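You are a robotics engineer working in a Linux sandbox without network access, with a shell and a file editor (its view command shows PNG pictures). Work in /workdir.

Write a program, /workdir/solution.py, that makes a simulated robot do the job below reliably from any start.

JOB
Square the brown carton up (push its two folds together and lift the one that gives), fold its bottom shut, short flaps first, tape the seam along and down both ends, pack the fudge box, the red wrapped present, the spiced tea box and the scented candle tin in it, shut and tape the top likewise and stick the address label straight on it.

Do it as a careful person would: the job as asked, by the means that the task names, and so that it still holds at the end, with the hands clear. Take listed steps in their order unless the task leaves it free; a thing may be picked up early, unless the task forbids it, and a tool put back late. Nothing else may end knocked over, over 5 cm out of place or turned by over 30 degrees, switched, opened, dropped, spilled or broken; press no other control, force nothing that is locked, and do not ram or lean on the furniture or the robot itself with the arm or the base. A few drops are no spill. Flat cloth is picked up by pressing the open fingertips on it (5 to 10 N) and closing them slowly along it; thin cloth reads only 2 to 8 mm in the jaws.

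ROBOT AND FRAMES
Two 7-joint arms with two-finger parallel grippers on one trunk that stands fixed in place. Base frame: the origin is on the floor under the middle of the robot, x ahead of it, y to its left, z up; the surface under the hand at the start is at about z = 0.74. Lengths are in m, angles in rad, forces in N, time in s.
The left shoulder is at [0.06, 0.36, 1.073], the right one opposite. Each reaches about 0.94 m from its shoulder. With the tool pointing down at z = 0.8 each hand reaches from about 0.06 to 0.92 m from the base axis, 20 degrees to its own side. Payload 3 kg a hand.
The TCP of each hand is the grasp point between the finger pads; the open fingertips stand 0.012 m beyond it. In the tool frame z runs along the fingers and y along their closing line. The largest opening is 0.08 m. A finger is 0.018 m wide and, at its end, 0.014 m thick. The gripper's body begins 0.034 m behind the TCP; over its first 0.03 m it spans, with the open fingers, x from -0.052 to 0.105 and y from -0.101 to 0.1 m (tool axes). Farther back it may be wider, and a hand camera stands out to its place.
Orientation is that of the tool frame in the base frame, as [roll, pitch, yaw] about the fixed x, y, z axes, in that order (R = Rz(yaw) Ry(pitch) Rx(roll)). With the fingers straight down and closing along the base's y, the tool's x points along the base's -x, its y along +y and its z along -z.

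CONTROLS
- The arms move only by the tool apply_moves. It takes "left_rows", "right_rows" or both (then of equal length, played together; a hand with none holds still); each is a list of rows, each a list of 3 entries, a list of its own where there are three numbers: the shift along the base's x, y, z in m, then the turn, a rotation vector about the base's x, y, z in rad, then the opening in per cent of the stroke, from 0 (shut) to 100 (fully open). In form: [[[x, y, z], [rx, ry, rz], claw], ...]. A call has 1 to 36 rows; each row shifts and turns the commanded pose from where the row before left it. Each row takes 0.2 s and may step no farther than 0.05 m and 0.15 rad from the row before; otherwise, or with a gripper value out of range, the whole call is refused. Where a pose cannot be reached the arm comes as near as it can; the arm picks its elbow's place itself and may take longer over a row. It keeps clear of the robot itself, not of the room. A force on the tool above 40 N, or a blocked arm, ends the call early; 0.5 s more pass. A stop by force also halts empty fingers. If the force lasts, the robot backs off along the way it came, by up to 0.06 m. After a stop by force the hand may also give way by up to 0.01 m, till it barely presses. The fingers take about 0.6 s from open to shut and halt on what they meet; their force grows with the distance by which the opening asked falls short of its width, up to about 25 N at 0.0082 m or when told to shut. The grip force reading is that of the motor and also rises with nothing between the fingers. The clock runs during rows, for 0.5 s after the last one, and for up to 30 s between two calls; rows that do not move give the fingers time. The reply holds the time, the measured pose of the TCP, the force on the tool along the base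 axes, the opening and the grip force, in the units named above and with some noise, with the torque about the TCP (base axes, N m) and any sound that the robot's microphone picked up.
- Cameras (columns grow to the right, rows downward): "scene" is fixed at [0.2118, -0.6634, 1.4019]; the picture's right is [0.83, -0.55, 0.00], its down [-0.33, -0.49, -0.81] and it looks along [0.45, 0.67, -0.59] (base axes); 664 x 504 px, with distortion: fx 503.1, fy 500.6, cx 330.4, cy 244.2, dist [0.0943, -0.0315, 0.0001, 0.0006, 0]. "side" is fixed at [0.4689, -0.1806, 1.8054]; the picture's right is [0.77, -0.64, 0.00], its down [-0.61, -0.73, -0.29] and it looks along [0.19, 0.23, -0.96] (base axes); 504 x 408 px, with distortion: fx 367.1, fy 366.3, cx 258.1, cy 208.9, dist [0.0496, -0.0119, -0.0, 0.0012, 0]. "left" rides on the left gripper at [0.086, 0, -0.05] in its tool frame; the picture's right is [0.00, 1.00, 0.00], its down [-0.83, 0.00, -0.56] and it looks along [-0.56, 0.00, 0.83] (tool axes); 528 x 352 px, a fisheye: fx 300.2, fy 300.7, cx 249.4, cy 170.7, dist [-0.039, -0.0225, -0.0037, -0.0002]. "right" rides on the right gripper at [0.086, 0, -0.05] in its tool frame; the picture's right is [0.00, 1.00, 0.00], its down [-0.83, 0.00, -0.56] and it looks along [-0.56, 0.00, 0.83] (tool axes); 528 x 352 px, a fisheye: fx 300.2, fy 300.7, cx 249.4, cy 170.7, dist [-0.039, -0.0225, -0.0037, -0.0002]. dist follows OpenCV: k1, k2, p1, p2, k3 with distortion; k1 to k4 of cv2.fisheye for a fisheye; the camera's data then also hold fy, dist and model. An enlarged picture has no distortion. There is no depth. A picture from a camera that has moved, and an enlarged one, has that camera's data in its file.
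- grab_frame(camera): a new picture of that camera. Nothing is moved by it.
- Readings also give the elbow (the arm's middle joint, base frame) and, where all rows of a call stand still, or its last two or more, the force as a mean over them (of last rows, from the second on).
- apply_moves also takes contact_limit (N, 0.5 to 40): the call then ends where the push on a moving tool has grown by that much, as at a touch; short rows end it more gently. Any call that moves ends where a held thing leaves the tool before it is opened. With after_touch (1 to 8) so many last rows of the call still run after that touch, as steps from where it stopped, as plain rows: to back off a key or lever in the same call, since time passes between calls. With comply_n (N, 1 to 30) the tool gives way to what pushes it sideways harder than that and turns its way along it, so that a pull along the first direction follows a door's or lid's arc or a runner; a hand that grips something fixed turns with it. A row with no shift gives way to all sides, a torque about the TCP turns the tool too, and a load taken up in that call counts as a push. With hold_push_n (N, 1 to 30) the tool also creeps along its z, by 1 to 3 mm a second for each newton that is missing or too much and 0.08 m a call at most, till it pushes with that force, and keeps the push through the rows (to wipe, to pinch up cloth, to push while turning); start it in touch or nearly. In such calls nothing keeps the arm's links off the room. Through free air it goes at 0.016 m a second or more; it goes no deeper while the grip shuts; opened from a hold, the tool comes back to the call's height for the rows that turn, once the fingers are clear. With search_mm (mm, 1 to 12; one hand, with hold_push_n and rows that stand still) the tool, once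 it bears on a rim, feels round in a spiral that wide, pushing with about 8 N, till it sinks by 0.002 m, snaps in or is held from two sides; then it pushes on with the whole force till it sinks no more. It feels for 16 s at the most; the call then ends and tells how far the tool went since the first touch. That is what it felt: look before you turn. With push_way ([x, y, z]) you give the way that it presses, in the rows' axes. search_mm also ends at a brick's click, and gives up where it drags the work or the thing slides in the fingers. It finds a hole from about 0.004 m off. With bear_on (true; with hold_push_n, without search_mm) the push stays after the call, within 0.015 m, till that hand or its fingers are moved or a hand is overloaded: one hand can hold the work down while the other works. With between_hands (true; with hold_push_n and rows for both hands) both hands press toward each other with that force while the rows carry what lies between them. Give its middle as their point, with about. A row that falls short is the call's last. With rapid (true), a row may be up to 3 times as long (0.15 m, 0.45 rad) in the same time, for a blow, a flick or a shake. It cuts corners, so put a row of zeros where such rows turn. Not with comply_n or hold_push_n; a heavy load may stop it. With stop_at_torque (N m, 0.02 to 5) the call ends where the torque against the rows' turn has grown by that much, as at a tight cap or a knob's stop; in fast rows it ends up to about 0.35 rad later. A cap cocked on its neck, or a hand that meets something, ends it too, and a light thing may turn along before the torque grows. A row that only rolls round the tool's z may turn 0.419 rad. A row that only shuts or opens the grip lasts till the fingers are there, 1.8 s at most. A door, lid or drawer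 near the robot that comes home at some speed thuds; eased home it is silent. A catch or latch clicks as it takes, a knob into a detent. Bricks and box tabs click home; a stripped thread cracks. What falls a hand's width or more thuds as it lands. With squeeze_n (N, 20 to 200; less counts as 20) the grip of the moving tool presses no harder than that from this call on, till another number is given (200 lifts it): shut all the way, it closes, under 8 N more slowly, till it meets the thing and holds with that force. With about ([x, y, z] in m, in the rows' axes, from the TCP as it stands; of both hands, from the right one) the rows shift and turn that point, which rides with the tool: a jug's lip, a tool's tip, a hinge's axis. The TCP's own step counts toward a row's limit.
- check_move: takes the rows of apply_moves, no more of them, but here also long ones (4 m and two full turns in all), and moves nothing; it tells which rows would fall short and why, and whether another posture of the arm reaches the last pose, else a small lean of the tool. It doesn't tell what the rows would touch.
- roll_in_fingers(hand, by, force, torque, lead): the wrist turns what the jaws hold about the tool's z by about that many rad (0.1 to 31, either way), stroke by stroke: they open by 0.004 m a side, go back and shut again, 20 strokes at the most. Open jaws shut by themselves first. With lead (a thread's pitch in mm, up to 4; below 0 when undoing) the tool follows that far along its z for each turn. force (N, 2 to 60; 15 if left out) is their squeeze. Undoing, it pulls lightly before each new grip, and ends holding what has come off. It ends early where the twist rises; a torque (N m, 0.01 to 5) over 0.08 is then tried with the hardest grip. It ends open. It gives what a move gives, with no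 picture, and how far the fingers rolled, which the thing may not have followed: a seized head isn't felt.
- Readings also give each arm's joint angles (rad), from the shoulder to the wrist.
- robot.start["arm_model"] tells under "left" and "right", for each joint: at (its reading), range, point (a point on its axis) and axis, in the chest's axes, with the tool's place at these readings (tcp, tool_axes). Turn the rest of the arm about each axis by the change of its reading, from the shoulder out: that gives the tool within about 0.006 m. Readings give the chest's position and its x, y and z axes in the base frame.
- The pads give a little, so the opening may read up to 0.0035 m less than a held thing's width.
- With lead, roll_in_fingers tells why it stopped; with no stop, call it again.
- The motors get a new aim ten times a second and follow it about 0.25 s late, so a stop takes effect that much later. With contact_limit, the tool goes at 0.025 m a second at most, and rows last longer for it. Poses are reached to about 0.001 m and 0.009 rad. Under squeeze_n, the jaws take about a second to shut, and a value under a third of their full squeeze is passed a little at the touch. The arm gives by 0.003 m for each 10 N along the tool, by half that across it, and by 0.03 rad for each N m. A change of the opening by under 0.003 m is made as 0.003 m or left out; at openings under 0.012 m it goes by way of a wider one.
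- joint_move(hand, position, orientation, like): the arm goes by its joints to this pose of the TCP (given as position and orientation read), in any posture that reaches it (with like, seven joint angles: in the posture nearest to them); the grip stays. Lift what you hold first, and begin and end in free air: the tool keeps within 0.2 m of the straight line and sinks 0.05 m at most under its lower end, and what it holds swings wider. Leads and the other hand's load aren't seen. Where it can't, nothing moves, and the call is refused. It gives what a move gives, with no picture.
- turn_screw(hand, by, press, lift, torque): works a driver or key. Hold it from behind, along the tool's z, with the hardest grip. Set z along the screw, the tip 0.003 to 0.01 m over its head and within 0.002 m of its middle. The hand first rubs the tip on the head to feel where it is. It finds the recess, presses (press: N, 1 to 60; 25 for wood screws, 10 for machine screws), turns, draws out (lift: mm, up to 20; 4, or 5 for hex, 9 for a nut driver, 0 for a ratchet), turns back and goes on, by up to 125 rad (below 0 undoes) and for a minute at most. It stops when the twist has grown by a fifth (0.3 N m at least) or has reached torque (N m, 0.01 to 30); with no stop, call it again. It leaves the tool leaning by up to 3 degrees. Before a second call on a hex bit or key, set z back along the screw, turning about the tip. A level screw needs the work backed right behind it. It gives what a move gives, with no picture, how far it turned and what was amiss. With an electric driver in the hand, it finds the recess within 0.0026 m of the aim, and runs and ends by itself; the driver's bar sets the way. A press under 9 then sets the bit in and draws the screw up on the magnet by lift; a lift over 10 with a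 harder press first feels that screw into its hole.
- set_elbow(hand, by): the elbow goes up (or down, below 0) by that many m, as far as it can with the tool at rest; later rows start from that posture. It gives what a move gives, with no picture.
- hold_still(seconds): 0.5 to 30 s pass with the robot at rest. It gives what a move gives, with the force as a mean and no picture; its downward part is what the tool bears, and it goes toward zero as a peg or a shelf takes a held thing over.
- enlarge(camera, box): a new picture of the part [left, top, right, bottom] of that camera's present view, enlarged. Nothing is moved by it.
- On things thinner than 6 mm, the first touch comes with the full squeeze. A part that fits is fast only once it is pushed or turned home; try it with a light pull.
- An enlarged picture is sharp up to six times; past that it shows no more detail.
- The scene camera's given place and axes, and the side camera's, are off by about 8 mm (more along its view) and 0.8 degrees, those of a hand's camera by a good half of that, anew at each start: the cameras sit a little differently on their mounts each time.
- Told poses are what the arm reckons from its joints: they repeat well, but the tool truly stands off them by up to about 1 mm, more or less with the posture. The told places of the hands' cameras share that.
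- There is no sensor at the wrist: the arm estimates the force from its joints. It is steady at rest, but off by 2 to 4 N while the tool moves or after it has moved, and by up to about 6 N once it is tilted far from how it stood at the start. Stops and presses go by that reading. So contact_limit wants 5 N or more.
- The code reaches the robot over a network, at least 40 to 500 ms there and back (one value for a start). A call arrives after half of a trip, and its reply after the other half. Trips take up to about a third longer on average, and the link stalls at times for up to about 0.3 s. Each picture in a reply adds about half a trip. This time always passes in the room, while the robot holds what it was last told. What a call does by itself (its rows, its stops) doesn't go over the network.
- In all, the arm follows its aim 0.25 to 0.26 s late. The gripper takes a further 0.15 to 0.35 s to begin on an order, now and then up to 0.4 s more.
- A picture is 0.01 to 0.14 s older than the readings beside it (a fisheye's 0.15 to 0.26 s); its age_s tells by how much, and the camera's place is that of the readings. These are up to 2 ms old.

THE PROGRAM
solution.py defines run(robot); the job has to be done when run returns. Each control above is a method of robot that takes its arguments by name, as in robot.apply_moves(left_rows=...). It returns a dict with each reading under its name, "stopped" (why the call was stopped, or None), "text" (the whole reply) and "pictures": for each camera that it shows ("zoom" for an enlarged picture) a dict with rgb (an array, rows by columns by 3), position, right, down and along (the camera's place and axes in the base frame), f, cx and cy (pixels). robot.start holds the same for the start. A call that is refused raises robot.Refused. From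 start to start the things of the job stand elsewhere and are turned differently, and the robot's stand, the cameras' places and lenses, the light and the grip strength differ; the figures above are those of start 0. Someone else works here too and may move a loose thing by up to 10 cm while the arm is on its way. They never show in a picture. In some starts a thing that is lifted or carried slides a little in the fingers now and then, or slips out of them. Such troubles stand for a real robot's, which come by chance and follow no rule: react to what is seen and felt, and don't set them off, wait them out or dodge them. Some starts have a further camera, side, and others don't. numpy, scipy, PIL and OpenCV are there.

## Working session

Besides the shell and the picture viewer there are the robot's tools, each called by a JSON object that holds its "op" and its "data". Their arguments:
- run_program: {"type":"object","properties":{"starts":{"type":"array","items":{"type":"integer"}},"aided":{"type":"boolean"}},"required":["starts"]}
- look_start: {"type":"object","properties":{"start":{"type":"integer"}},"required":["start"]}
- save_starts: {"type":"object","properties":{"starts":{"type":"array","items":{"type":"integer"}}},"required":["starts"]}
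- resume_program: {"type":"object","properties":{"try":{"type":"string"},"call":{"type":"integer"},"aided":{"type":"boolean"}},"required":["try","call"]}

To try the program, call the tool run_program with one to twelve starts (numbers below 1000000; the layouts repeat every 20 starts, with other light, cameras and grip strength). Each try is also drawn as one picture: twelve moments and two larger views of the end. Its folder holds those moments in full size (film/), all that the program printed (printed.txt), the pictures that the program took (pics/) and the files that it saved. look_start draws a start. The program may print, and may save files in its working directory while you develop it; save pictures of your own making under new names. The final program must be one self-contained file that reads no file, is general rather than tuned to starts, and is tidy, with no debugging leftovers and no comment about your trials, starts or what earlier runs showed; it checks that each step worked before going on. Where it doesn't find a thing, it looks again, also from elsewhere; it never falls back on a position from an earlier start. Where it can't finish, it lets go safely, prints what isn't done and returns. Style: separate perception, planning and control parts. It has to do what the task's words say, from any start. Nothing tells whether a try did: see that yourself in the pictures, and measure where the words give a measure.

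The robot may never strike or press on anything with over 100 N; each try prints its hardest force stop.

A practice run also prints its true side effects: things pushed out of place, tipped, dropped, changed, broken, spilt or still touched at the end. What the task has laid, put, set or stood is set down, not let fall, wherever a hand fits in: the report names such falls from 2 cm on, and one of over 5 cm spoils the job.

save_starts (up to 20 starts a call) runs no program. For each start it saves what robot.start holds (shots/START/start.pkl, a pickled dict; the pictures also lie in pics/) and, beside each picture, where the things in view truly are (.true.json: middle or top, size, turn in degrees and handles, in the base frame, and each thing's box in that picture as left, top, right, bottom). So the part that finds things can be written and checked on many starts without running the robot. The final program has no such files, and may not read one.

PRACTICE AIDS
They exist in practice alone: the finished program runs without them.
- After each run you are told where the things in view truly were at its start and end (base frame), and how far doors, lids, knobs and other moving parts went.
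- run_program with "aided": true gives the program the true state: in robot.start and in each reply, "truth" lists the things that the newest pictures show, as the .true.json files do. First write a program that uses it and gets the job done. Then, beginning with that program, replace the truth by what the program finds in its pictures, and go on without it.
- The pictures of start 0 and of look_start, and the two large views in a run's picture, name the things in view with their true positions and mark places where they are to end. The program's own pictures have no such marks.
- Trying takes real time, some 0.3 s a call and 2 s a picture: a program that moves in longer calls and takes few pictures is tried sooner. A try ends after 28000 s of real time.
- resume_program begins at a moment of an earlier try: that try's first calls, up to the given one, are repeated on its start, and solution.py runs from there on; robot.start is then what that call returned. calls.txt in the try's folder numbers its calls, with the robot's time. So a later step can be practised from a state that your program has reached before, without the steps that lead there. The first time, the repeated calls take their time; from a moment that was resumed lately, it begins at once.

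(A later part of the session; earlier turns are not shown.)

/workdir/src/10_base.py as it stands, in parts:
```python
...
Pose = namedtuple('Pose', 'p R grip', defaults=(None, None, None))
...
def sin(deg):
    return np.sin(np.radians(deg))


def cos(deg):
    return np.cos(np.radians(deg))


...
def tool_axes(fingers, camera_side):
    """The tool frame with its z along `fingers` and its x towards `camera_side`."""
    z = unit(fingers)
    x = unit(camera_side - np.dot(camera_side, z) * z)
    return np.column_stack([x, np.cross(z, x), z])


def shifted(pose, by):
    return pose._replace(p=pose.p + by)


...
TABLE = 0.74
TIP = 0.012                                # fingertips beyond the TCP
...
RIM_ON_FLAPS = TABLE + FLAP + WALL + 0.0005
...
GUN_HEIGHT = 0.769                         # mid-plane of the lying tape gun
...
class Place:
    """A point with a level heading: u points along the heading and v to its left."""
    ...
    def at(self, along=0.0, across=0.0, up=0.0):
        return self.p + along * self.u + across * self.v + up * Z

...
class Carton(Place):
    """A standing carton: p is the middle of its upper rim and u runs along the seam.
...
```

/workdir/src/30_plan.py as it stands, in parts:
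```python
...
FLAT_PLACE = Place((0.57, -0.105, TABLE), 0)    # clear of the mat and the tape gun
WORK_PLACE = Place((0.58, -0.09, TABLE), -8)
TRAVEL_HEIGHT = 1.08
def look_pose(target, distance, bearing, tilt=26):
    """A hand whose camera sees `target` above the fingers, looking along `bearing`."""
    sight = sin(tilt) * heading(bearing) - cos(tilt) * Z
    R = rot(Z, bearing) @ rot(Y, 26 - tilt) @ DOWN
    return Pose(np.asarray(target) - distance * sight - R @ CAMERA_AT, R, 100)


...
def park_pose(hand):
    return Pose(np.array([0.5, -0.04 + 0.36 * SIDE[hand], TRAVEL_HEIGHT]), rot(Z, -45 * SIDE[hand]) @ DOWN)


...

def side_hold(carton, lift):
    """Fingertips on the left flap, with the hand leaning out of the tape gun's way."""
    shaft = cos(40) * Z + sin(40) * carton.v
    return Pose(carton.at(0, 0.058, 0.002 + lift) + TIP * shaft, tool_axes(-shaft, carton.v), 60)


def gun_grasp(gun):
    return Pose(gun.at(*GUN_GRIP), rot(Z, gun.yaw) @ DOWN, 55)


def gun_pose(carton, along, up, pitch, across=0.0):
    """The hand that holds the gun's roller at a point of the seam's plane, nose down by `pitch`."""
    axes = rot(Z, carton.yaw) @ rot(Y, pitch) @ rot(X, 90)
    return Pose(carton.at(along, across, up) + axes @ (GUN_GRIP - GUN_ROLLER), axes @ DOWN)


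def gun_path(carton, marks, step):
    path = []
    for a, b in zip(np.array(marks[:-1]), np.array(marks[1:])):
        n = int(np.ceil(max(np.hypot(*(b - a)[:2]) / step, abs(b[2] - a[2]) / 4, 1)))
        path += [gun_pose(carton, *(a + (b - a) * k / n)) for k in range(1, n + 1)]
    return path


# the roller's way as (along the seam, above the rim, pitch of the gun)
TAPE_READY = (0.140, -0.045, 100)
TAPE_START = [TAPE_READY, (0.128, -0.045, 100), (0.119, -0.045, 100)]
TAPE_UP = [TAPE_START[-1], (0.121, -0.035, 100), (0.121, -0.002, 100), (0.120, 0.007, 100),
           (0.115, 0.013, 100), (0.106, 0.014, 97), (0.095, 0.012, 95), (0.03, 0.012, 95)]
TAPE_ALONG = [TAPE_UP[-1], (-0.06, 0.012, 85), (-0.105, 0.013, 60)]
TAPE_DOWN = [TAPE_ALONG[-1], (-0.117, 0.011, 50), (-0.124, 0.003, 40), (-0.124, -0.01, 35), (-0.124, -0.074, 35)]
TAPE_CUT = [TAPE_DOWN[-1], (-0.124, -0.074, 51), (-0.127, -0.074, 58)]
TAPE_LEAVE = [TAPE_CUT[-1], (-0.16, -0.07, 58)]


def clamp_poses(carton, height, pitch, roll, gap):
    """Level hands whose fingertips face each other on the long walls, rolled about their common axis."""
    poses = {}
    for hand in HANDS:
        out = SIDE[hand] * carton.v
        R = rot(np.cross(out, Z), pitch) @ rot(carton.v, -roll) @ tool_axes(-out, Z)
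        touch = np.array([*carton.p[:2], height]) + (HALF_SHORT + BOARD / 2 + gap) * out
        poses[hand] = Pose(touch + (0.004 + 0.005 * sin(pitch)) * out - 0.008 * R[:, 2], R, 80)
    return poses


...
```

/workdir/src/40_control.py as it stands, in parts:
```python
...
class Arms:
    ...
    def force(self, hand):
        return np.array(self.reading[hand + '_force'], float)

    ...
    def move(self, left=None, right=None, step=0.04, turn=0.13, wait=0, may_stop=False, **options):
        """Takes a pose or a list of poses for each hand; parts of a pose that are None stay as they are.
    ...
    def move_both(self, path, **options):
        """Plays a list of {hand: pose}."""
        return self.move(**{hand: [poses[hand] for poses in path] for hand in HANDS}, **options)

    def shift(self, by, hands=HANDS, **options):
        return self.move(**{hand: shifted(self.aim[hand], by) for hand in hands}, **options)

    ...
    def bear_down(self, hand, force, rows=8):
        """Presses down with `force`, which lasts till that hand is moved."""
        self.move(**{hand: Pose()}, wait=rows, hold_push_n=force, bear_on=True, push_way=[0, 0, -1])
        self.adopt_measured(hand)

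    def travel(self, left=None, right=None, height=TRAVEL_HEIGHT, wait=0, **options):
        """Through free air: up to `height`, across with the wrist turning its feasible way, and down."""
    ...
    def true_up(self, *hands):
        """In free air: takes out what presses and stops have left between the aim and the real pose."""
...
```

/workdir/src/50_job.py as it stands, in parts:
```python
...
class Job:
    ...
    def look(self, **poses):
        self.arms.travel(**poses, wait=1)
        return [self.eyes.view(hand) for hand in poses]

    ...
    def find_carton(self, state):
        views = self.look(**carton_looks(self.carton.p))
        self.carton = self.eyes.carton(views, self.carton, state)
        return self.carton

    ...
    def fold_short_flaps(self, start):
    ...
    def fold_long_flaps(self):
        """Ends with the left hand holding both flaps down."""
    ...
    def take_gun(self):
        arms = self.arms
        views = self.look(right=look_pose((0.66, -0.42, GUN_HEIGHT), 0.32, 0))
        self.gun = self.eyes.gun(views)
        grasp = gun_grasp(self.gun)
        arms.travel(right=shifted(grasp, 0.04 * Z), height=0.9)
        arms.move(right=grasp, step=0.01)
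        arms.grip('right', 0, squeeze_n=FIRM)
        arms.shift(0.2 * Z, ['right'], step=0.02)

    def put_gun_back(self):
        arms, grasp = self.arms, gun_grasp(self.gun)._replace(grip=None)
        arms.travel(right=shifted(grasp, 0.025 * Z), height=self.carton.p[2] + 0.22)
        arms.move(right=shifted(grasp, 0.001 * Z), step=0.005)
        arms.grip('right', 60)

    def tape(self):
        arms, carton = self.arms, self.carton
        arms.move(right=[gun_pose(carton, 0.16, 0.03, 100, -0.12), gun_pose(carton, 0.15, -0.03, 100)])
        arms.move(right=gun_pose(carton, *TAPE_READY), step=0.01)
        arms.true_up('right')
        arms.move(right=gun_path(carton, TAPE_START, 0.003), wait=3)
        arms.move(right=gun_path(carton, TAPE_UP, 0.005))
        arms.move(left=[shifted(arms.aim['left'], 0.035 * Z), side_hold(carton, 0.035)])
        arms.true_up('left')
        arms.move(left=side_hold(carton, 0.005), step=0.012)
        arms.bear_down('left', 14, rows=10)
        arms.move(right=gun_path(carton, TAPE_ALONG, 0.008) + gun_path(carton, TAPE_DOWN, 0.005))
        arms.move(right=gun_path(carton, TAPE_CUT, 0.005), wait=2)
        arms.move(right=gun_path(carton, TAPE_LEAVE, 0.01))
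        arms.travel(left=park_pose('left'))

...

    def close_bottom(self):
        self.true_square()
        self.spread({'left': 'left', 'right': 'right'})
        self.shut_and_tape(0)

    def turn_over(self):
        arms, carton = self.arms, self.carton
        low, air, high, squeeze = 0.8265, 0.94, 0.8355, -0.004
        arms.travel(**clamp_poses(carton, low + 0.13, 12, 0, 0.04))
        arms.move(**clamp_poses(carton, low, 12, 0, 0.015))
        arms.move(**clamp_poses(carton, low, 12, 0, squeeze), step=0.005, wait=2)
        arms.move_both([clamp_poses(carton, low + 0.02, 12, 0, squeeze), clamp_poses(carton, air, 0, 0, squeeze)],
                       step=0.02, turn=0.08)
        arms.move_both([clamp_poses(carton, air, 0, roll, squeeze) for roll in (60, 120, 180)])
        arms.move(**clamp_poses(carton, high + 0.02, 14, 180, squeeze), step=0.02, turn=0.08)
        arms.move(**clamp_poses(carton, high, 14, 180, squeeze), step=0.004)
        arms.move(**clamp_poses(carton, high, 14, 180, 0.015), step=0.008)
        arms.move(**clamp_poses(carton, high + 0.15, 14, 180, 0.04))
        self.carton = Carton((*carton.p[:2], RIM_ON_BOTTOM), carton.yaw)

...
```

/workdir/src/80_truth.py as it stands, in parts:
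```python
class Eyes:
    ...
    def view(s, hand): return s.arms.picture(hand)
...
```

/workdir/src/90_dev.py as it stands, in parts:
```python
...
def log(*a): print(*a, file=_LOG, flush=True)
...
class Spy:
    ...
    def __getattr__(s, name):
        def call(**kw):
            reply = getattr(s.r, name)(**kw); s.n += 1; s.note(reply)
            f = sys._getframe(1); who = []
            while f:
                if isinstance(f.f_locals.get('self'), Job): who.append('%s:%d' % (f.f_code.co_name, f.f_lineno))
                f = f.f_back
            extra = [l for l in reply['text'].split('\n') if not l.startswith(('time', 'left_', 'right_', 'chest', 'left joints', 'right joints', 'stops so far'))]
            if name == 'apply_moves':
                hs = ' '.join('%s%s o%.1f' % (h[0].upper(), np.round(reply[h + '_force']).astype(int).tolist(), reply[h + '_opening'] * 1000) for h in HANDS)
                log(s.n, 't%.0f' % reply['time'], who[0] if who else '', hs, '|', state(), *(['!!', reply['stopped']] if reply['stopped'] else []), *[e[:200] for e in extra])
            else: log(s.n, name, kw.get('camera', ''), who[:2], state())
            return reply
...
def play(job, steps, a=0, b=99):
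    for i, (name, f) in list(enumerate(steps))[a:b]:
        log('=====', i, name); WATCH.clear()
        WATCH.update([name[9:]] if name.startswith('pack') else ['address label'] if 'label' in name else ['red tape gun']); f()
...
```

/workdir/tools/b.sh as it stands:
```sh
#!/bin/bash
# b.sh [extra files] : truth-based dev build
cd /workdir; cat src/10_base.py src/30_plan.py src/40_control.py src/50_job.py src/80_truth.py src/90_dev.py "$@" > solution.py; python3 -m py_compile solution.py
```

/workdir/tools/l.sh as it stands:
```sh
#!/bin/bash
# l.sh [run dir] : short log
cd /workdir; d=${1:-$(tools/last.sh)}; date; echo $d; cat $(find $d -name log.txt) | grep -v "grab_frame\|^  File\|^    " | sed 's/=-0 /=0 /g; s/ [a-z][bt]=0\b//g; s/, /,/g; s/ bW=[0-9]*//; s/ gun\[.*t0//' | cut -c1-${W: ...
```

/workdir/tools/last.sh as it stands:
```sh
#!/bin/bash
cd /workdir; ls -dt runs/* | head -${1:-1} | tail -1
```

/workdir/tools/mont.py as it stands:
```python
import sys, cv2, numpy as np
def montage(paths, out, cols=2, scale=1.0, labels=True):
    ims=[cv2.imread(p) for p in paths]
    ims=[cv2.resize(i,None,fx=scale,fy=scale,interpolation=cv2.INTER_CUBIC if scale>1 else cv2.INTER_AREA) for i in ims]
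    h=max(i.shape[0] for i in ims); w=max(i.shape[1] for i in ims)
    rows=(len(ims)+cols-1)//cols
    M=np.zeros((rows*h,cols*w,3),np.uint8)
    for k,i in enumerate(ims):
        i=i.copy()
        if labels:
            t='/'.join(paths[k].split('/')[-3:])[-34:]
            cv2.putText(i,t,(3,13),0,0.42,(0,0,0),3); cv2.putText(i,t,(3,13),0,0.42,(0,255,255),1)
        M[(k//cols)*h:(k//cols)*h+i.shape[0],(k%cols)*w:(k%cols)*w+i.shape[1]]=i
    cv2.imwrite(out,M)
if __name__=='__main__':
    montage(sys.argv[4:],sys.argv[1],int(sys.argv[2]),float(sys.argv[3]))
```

```bash
cd /workdir; W=260 tools/l.sh | sed 's/ bb=.*rb=90//'; python3 tools/mont.py view/a.png 3 1.0 $(ls $(tools/last.sh)/pics/*.png | grep -v /000_ | tail -5)
```

```text
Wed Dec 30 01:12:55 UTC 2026
runs/046_start0
[ 0.568  -0.0825  0.9165] [-0.2658 -0.001   0.0576] [-0.255  0.     0.058]
81 enlarge right [] C[0.572,-0.006,0.866] y179.0 t90 gun[0.356,-0.067,0.964] y-5.0 t90
(-0.124,-0.074,40)
82 t214  L[1,-2,14] o47.9 R[-6,-2,-1] o22.9 | C[0.573,-0.005,0.866] y179.0 t90 gun[0.376,-0.068,0.969] y-5.0 t90
(-0.124,-0.074,44)
83 t216  L[6,-3,13] o47.3 R[-14,-2,2] o22.9 | C[0.575,-0.004,0.866] y179.0 t90 gun[0.384,-0.068,0.975] y-4.0 t90
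(-0.126,-0.074,48)
85 t218  L[8,-2,13] o47.0 R[-15,-4,6] o22.9 | C[0.577,-0.003,0.866] y-180.0 t90 gun[0.39,-0.068,0.979] y-4.0 t90
(-0.129,-0.074,53)
86 t220  L[7,-1,14] o47.0 R[-14,-3,6] o22.9 | C[0.58,-0.002,0.866] y-178.0 t90 gun[0.399,-0.069,0.984] y-3.0 t90
(-0.132,-0.074,58)
87 t222  L[8,-1,14] o47.0 R[-20,-3,13] o23.1 | C[0.58,-0.002,0.866] y-178.0 t90 gun[0.407,-0.069,0.989] y-1.0 t91
(-0.136,-0.074,63)
89 t224  L[8,-1,13] o47.0 R[-19,-2,17] o23.7 | C[0.58,-0.002,0.866] y-178.0 t90 gun[0.414,-0.068,0.993] y2.0 t92
(-0.141,-0.074,63)
90 t226  L[8,-1,14] o47.0 R[-11,-2,11] o23.7 | C[0.58,-0.002,0.866] y-178.0 t90 gun[0.413,-0.068,0.992] y2.0 t92
(-0.147,-0.074,63)
91 t228  L[7,0,14] o47.0 R[-2,-2,0] o23.1 | C[0.58,-0.002,0.866] y-178.0 t90 gun[0.41,-0.069,0.99] y2.0 t92
(-0.155,-0.074,63)
92 t230  L[6,0,15] o47.0 R[0,-1,-2] o22.7 | C[0.579,-0.003,0.866] y-178.0 t90 gun[0.403,-0.069,0.99] y1.0 t92
(-0.17,-0.074,63)
93 t232  L[5,-1,15] o47.0 R[0,-3,-2] o22.7 | C[0.579,-0.003,0.866] y-178.0 t90 gun[0.388,-0.068,0.99] y1.0 t92 heard: snap
95 t234  L[3,-2,14] o47.0 R[0,-3,-4] o22.1 | C[0.578,-0.004,0.866] y-178.0 t90 gun[0.364,-0.125,1.065] y1.0 t93
96 t238  L[0,1,0] o79.8 R[-1,-3,-2] o22.1 | C[0.578,-0.003,0.866] y-178.0 t90 gun[0.364,-0.125,1.065] y1.0 t92
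97 t239  L[-1,-1,1] o79.8 R[-1,-3,-2] o22.1 | C[0.578,-0.003,0.866] y-178.0 t90 gun[0.364,-0.125,1.065] y1.0 t93
```

View /workdir/view/a.png

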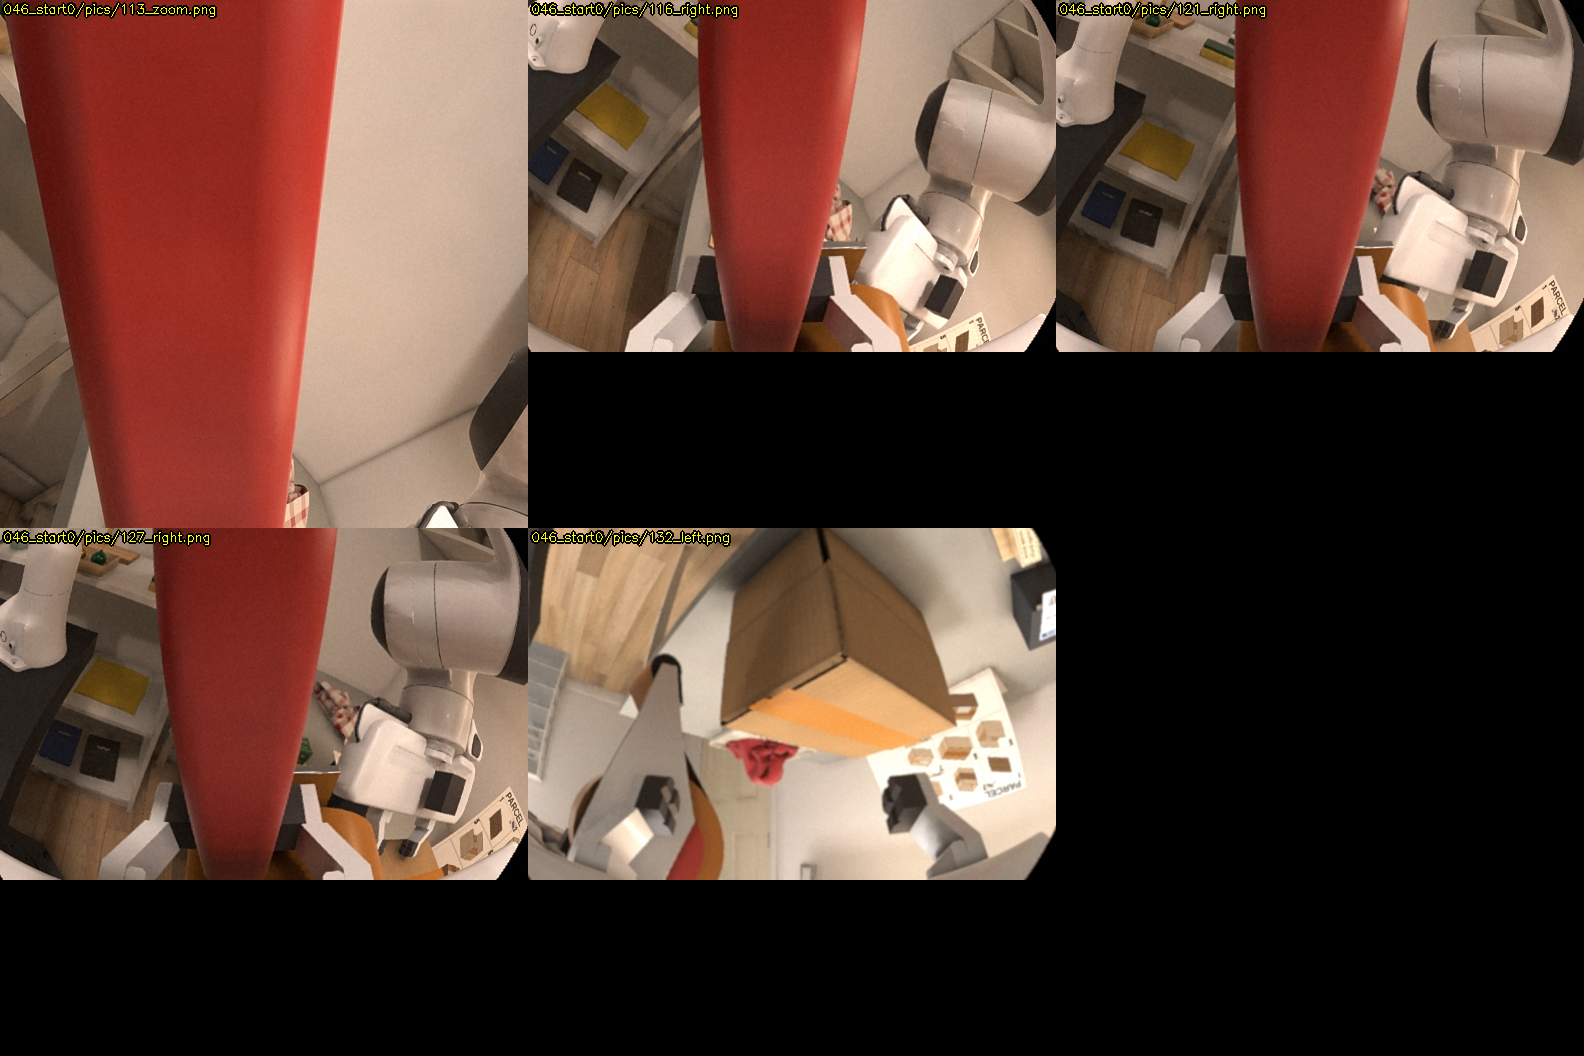

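```bash
cd /workdir; python3 - <<'E'
import cv2
a=cv2.imread('runs/046_start0/pics/132_left.png')[0:260,100:460]
cv2.imwrite('view/a.png',cv2.resize(a,None,fx=3,fy=3,interpolation=cv2.INTER_CUBIC))
E
ls runs/029_start9/pics runs/030_start9/pics; cat runs/029_start9/log.txt | grep -v "^    C" | cut -c1-200
```

```text
runs/029_start9/pics:
191_side.json
191_side.png
205_scene.json
205_scene.png
210_scene.json
210_scene.png
212_scene.json
212_scene.png
213_zoom.json
213_zoom.png

runs/030_start9/pics:
214_zoom.json
214_zoom.png
220_left.json
220_left.png
221_zoom.json
221_zoom.png
224_zoom.json
224_zoom.png
3 near Fr [-1.0, -1.2, -2.5] T [-0.04, 0.44, -0.13] o 0.022 Fl [-0.4, -0.7, 15.9]
  NOTE 4 ['heard: rip']
4 (0.119, -0.045, 100) Fr [3.9, -3.8, -3.0] T [-0.25, -0.28, -0.05] o 0.022 Fl [-0.7, -0.4, 16.2]
5 (0.121, -0.002, 100) Fr [-1.7, -4.7, -2.0] T [-0.3, -0.03, -0.43] o 0.022 Fl [-0.7, -0.3, 15.9]
  NOTE 6 ['heard: rip, rip, rip']
6 (0.03, 0.012, 95) Fr [-0.2, -2.2, 7.1] T [-0.02, 0.63, -0.15] o 0.022 Fl [0.1, -0.8, 15.6]
7 left up Fr [-1.5, -2.8, 7.5] T [-0.2, 0.8, -0.22] o 0.022 Fl [0.9, -0.3, 0.9]
10 pin Fr [-1.7, -2.1, 4.3] T [0.16, 0.64, -0.18] o 0.022 Fl [-2.5, 0.2, 14.5]
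[10 t=316.8] 
    l p[ 0.634  -0.0477  0.9336] e[0. 0. 0.] re0.000 F[-2.5  0.2 14.5] T[-0.01  0.07 -0.14] o0.0478 g0
    r p[ 0.6742 -0.1436  1.11  ] e[-0.5  0.2  2.1] re0.014 F[-1.7 -2.1  4.3] T[ 0.16  0.64 -0.18] o0.0220 g33
  NOTE 11 ['heard: rip, rip, rip']
11 (-0.105, 0.013, 60) Fr [-2.3, -1.9, 4.2] T [-0.19, 0.01, -0.24] o 0.0218 Fl [-1.4, 0.8, 14.4]
  NOTE 12 ['heard: rip']
12 (-0.124, -0.01, 35) Fr [-4.6, -1.8, -1.0] T [-0.04, 0.67, -0.34] o 0.022 Fl [-0.8, 0.2, 14.3]
13 (-0.124, -0.05, 35) Fr [-2.9, 0.3, -0.5] T [-0.04, 0.96, -0.09] o 0.022 Fl [-0.7, 0.2, 14.3]
15 (-0.124, -0.05, 45) Fr [-7.2, 0.4, -3.2] T [0.22, 0.83, -0.6] o 0.0221 Fl [-0.4, 0.2, 14.2]
  NOTE 16 ['heard: snap']
16 (-0.1244, -0.05, 52) Fr [-9.0, 2.1, -2.4] T [0.33, 1.04, -0.87] o 0.0221 Fl [0.2, -0.3, 14.0]
17 (-0.1268, -0.05, 58) Fr [-6.3, 0.6, 1.8] T [-0.13, 0.88, -0.4] o 0.0221 Fl [0.9, -1.0, 13.8]
18 (-0.1296, -0.05, 65) Fr [-11.2, 2.7, 4.1] T [0.21, 1.06, -0.51] o 0.0221 Fl [2.4, -2.0, 13.1]
20 (-0.16, -0.05, 65) Fr [-3.0, -1.6, 0.2] T [-0.07, 0.52, -0.24] o 0.0221 Fl [1.5, -1.3, 13.8]
```

View /workdir/view/a.png

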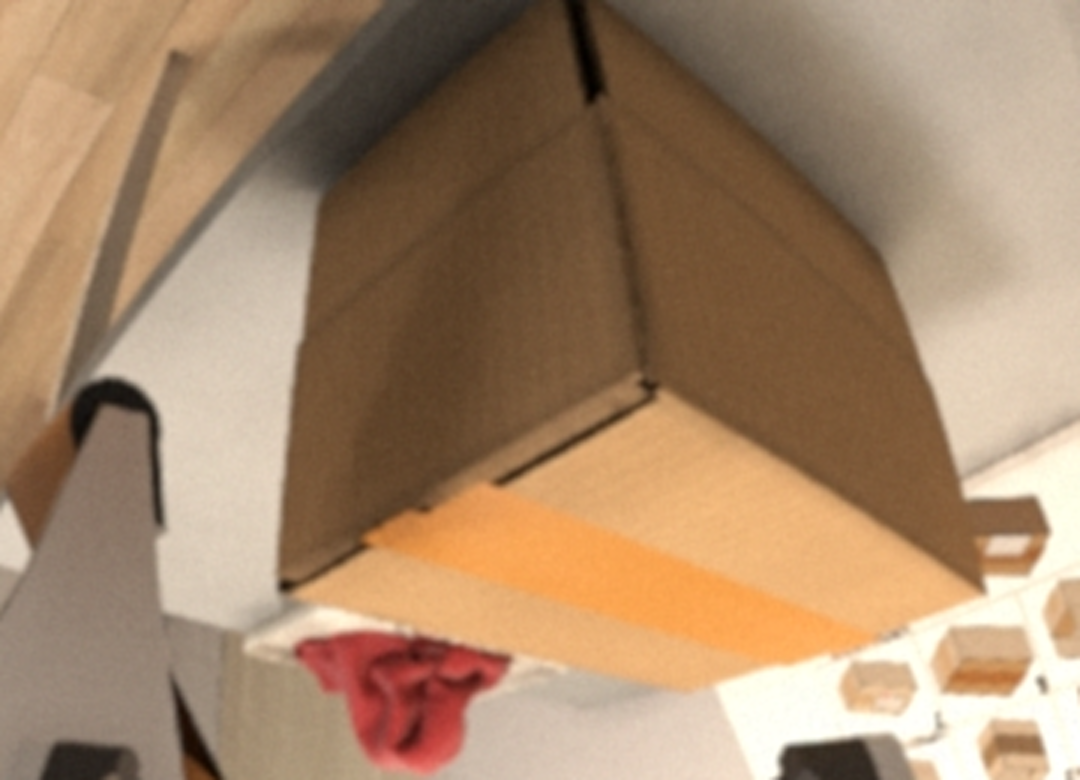

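```bash
cd /workdir; python3 - <<'E'
import cv2, numpy as np
o=[]
for f,b in (('runs/046_start0/pics/132_left.png',(0,260,100,460)),('runs/030_start9/pics/220_left.png',(0,260,80,440))):
    a=cv2.imread(f)[b[0]:b[1],b[2]:b[3]]; g=cv2.GaussianBlur(a.astype(float),(0,0),1)+3
    c=np.log(g[...,2]/g[...,0]); c=cv2.applyColorMap(np.clip(c*180,0,255).astype(np.uint8),cv2.COLORMAP_JET)
    o.append(cv2.resize(np.hstack([a,c]),None,fx=1.8,fy=1.8,interpolation=cv2.INTER_CUBIC))
cv2.imwrite('view/a.png',np.vstack(o))
E
```

```text
(no output)
```

View /workdir/view/a.png

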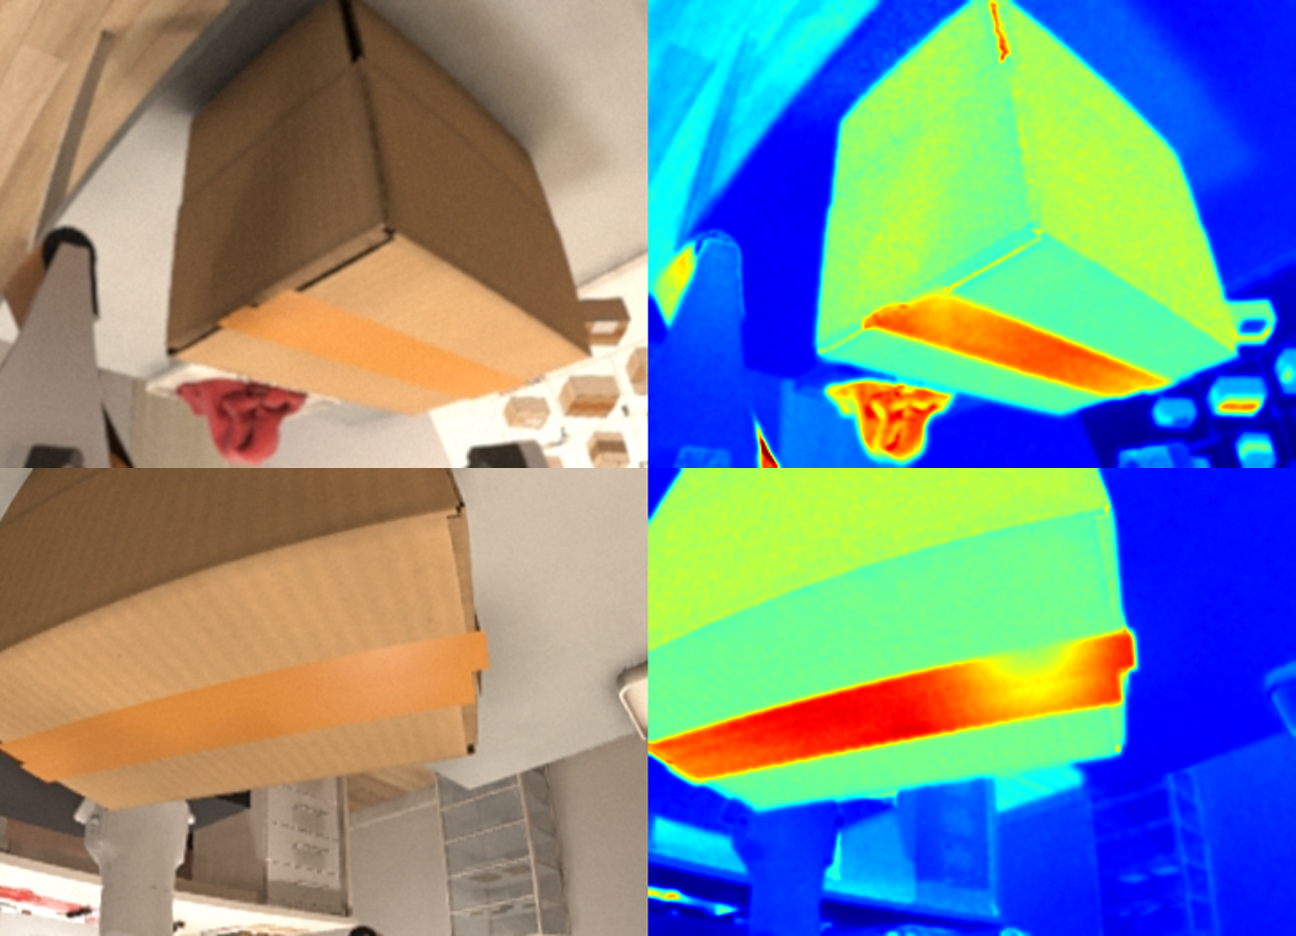

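```bash
cd /workdir; python3 - <<'E'
s=open('src/30_plan.py').read()
s=s.replace("WORK_PLACE = Place((0.58, -0.09, TABLE), -8)","WORK_PLACE = Place((0.585, -0.09, TABLE), -15)")
old=s[s.index("def side_hold"):s.index("def gun_grasp")]
new='''def top_hold(carton, along, across, lean, lift):
    """Fingertips on the shut flaps, with the hand leaning out of the tape gun's way."""
    shaft = cos(lean) * Z + sin(lean) * carton.v
    return Pose(carton.at(along, across, 0.002 + lift) + TIP * shaft, tool_axes(-shaft, carton.v), 60)


'''
s=s.replace(old,new)
old=s[s.index("# the roller's way"):s.index("def clamp_poses")]
new='''# the roller's way as (along the seam, above the rim, pitch of the gun)
TAPE_READY = (0.140, -0.045, 100)
TAPE_START = [TAPE_READY, (0.128, -0.045, 100), (0.119, -0.045, 100)]
TAPE_UP = [TAPE_START[-1], (0.120, -0.035, 100), (0.120, -0.002, 100), (0.119, 0.007, 100),
           (0.114, 0.013, 100), (0.106, 0.014, 97), (0.095, 0.0125, 95)]
TAPE_FAR_HALF = [TAPE_UP[-1], (0.03, 0.0125, 95)]
TAPE_NEAR_HALF = [TAPE_FAR_HALF[-1], (-0.06, 0.0122, 85), (-0.102, 0.0115, 60)]
TAPE_DOWN = [TAPE_NEAR_HALF[-1], (-0.114, 0.010, 50), (-0.121, 0.002, 40), (-0.121, -0.01, 33), (-0.121, -0.072, 33)]
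TAPE_CUT = [TAPE_DOWN[-1], (-0.123, -0.072, 44), (-0.124, -0.072, 50)]
TAPE_LEAVE = [TAPE_CUT[-1], (-0.135, -0.072, 58), (-0.175, -0.072, 62)]


'''
s=s.replace(old,new); open('src/30_plan.py','w').write(s)
s=open('src/50_job.py').read()
old=s[s.index("    def tape(self)"):s.index("    def close_bottom")]
new='''    def hold_top(self, along, across, lean, force):
        arms = self.arms
        arms.move(left=[shifted(arms.aim['left'], 0.025 * Z), top_hold(self.carton, along, across, lean, 0.03)])
        arms.true_up('left')
        arms.move(left=top_hold(self.carton, along, across, lean, 0.004), step=0.012)
        arms.bear_down('left', force, rows=10)

    def tape(self):
        arms, carton = self.arms, self.carton
        arms.move(right=[gun_pose(carton, 0.16, 0.03, 100, -0.12), gun_pose(carton, 0.15, -0.03, 100)])
        arms.move(right=gun_pose(carton, *TAPE_READY), step=0.01)
        arms.true_up('right')
        self.eyes.view('right')
        idle = arms.force('right')[2]
        arms.move(right=gun_path(carton, TAPE_START, 0.003), wait=2)
        arms.move(right=gun_path(carton, TAPE_UP, 0.005), wait=2)
        sunk = 0.0
        for _ in range(4):
            missing = 7 - (arms.force('right')[2] - idle)
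            if abs(missing) < 2.5:
                break
            sunk += missing / 4000
            arms.move(right=shifted(gun_pose(carton, *TAPE_UP[-1]), -sunk * Z), wait=2)
        carton = Carton(carton.at(up=-sunk), carton.yaw)
        arms.move(right=gun_path(carton, TAPE_FAR_HALF, 0.008))
        self.hold_top(0, 0.058, 40, 16)
        arms.move(right=gun_path(carton, TAPE_NEAR_HALF, 0.008))
        self.hold_top(0.065, 0.005, 18, 20)
        arms.move(right=gun_path(carton, TAPE_DOWN, 0.005))
        arms.move(right=gun_path(carton, TAPE_CUT, 0.005), wait=2)
        arms.move(right=gun_path(carton, TAPE_LEAVE, 0.006))
        self.eyes.view('right')
        arms.travel(left=park_pose('left'))

    def shut_and_tape(self, short_flaps_at):
        self.fold_short_flaps(short_flaps_at)
        self.find_carton('folding')
        self.fold_long_flaps()
        self.carton = self.eyes.carton(self.look(right=look_pose(self.carton.at(0.02), 0.3, 110, 42)), self.carton, 'held')
        self.take_gun()
        self.tape()
        self.put_gun_back()
        self.look(left=look_pose(self.carton.at(-0.11, 0, -0.03), 0.27, -50, 55),
                  right=look_pose(self.carton.at(0.11, 0, -0.03), 0.27, 115, 50))
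        self.find_carton('shut')

'''
s=s.replace(old,new)
s=s.replace('''        arms.shift(0.2 * Z, ['right'], step=0.02)
''','''        self.eyes.view('right')
        arms.shift(0.2 * Z, ['right'], step=0.02)
''')
s=s.replace("look_pose((0.66, -0.42, GUN_HEIGHT), 0.32, 0)","look_pose((0.62, -0.42, GUN_HEIGHT), 0.34, 0, 20)")
old=s[s.index("        arms.move_both([clamp_poses(carton, air, 0, roll"):s.index("        arms.move(**clamp_poses(carton, high + 0.02")]
new='''        carton = Carton((*WORK_PLACE.p[:2], carton.p[2]), WORK_PLACE.yaw)
        arms.move_both([clamp_poses(carton, air, 0, roll, squeeze) for roll in (0, 60, 120, 180)])
'''
s=s.replace(old,new)
open('src/50_job.py','w').write(s)
E
cat > dev/t1.py <<'E'
CALL0=31
TRUTH['red tape gun']=dict(centre=[0.648,-0.417,0.769],yaw=10)
def main(job,steps):
    job.carton=Carton((0.56,-0.1,RIM_ON_FLAPS),56); play(job,steps,2)
E
sed -i "s/hs = ' '.join('%s%s o%.1f' % (h\[0\].upper(), np.round(reply\[h + '_force'\]).astype(int).tolist(), reply\[h + '_opening'\] \* 1000) for h in HANDS)/hs = ' '.join('%s%s o%.1f' % (h[0].upper(), np.round(reply[h + '_force']).astype(int).tolist(), reply[h + '_opening'] * 1000) for h in HANDS)/" src/90_dev.py
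tools/b.sh dev/t1.py
```

```text
(no output)
```

{"op": "resume_program", "data": {"try": "043_start0", "call": 31, "aided": true}}

```text
start 0: the program ran to its end; ended at 295 s after 84 calls; force stops 0; side effects: none; picture: runs/047_start0/film.png
truly, at the start (base frame, m): brown carton middle [0.653, -0.055, 0.742], turned -70.0 degrees; fudge box middle [0.62, 0.207, 0.761], turned -6.0 degrees; brown carton inside top [0.611, -0.07, 0.818], turned -70.0 degrees; red wrapped present middle [0.528, 0.307, 0.763], turned -4.0 degrees; spiced tea box middle [0.628, 0.299, 0.765], turned -1.0 degrees; scented candle tin middle [0.522, 0.213, 0.764], turned -94.0 degrees; address label middle [0.736, 0.219, 0.815], turned -101.0 degrees; brown carton back bottom flap middle [0.622, -0.226, 0.751], turned to 0.0 degrees (shut 90.0, open 0.0); brown carton front bottom flap middle [0.57, -0.086, 0.742], turned to 0.0 degrees (shut 90.0, open 0.0); brown carton right bottom flap middle [0.638, -0.258, 0.744], turned to -0.0 degrees (shut 90.0, open 0.0); brown carton left bottom flap middle [0.561, -0.052, 0.748], turned to 0.0 degrees (shut 90.0, open 0.0); plywood mat middle [0.575, 0.256, 0.743], turned -94.0 degrees; brown carton back wall middle [0.705, -0.195, 0.751], turned to 178.0 degrees (shut 90.0, open 0.0); brown carton right wall middle [0.718, -0.228, 0.744], turned to 2.0 degrees (shut 90.0, open 0.0); brown carton left wall middle [0.641, -0.022, 0.748], turned to 2.0 degrees (shut 90.0, open 0.0); red tape gun middle [0.648, -0.417, 0.769], turned 10.0 degrees
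truly, at the end (base frame, m): brown carton middle [0.548, -0.214, 0.895], turned -15.0 degrees; fudge box middle [0.62, 0.207, 0.761], turned -6.0 degrees; brown carton inside top [0.56, -0.171, 0.819], turned -15.0 degrees; red wrapped present middle [0.528, 0.307, 0.763], turned -4.0 degrees; spiced tea box middle [0.628, 0.299, 0.765], turned -1.0 degrees; scented candle tin middle [0.522, 0.213, 0.764], turned -94.0 degrees; address label middle [0.736, 0.219, 0.815], turned -101.0 degrees; brown carton front bottom flap middle [0.569, -0.135, 0.873], turned to 36.7 degrees (shut 90.0, open 0.0); brown carton front top flap middle [0.526, -0.3, 0.895], turned to 0.2 degrees (shut 90.0, open 0.0); brown carton left bottom flap middle [0.49, -0.147, 0.819], turned to 85.5 degrees (shut 90.0, open 0.0); brown carton right bottom flap middle [0.632, -0.184, 0.819], turned to 85.5 degrees (shut 90.0, open 0.0); brown carton left wall middle [0.44, -0.186, 0.818], turned to 89.9 degrees (shut 90.0, open 0.0); brown carton right wall middle [0.656, -0.242, 0.818], turned to 89.9 degrees (shut 90.0, open 0.0); brown carton left top flap middle [0.419, -0.268, 0.818], turned to -0.0 degrees (shut 90.0, open 0.0); brown carton right top flap middle [0.635, -0.324, 0.819], turned to 0.2 degrees (shut 90.0, open 0.0); brown carton back bottom flap middle [0.569, -0.135, 0.764], turned to 36.5 degrees (shut 90.0, open 0.0)
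truly, parts that move: brown carton back bottom flap turns from 90 (shut) to 0 (open) degrees: 0 at the start, -62.9 to 90.3 on the way, 36.5 at the end; brown carton front bottom flap turns from 90 (shut) to 0 (open) degrees: 0 at the start, -78.6 to 90.4 on the way, 36.7 at the end; brown carton right bottom flap turns from 90 (shut) to 0 (open) degrees: -0 at the start, -0 to 123.2 on the way, 85.5 at the end; brown carton left bottom flap turns from 90 (shut) to 0 (open) degrees: 0 at the start, 0 to 124.7 on the way, 85.5 at the end; brown carton back wall turns from 90 (shut) to 0 (open) degrees: 178 at the start, 81.2 to 178 on the way, 89.7 at the end; brown carton right wall turns from 90 (shut) to 0 (open) degrees: 2 at the start, 2 to 98.8 on the way, 89.9 at the end; brown carton left wall turns from 90 (shut) to 0 (open) degrees: 2 at the start, 2 to 98.8 on the way, 89.9 at the end; brown carton left top flap turns from 90 (shut) to 0 (open) degrees: -0 at the start, -0 to -0 on the way, -0 at the end
<run_path>.Trouble: a move was stopped: out of reach
```

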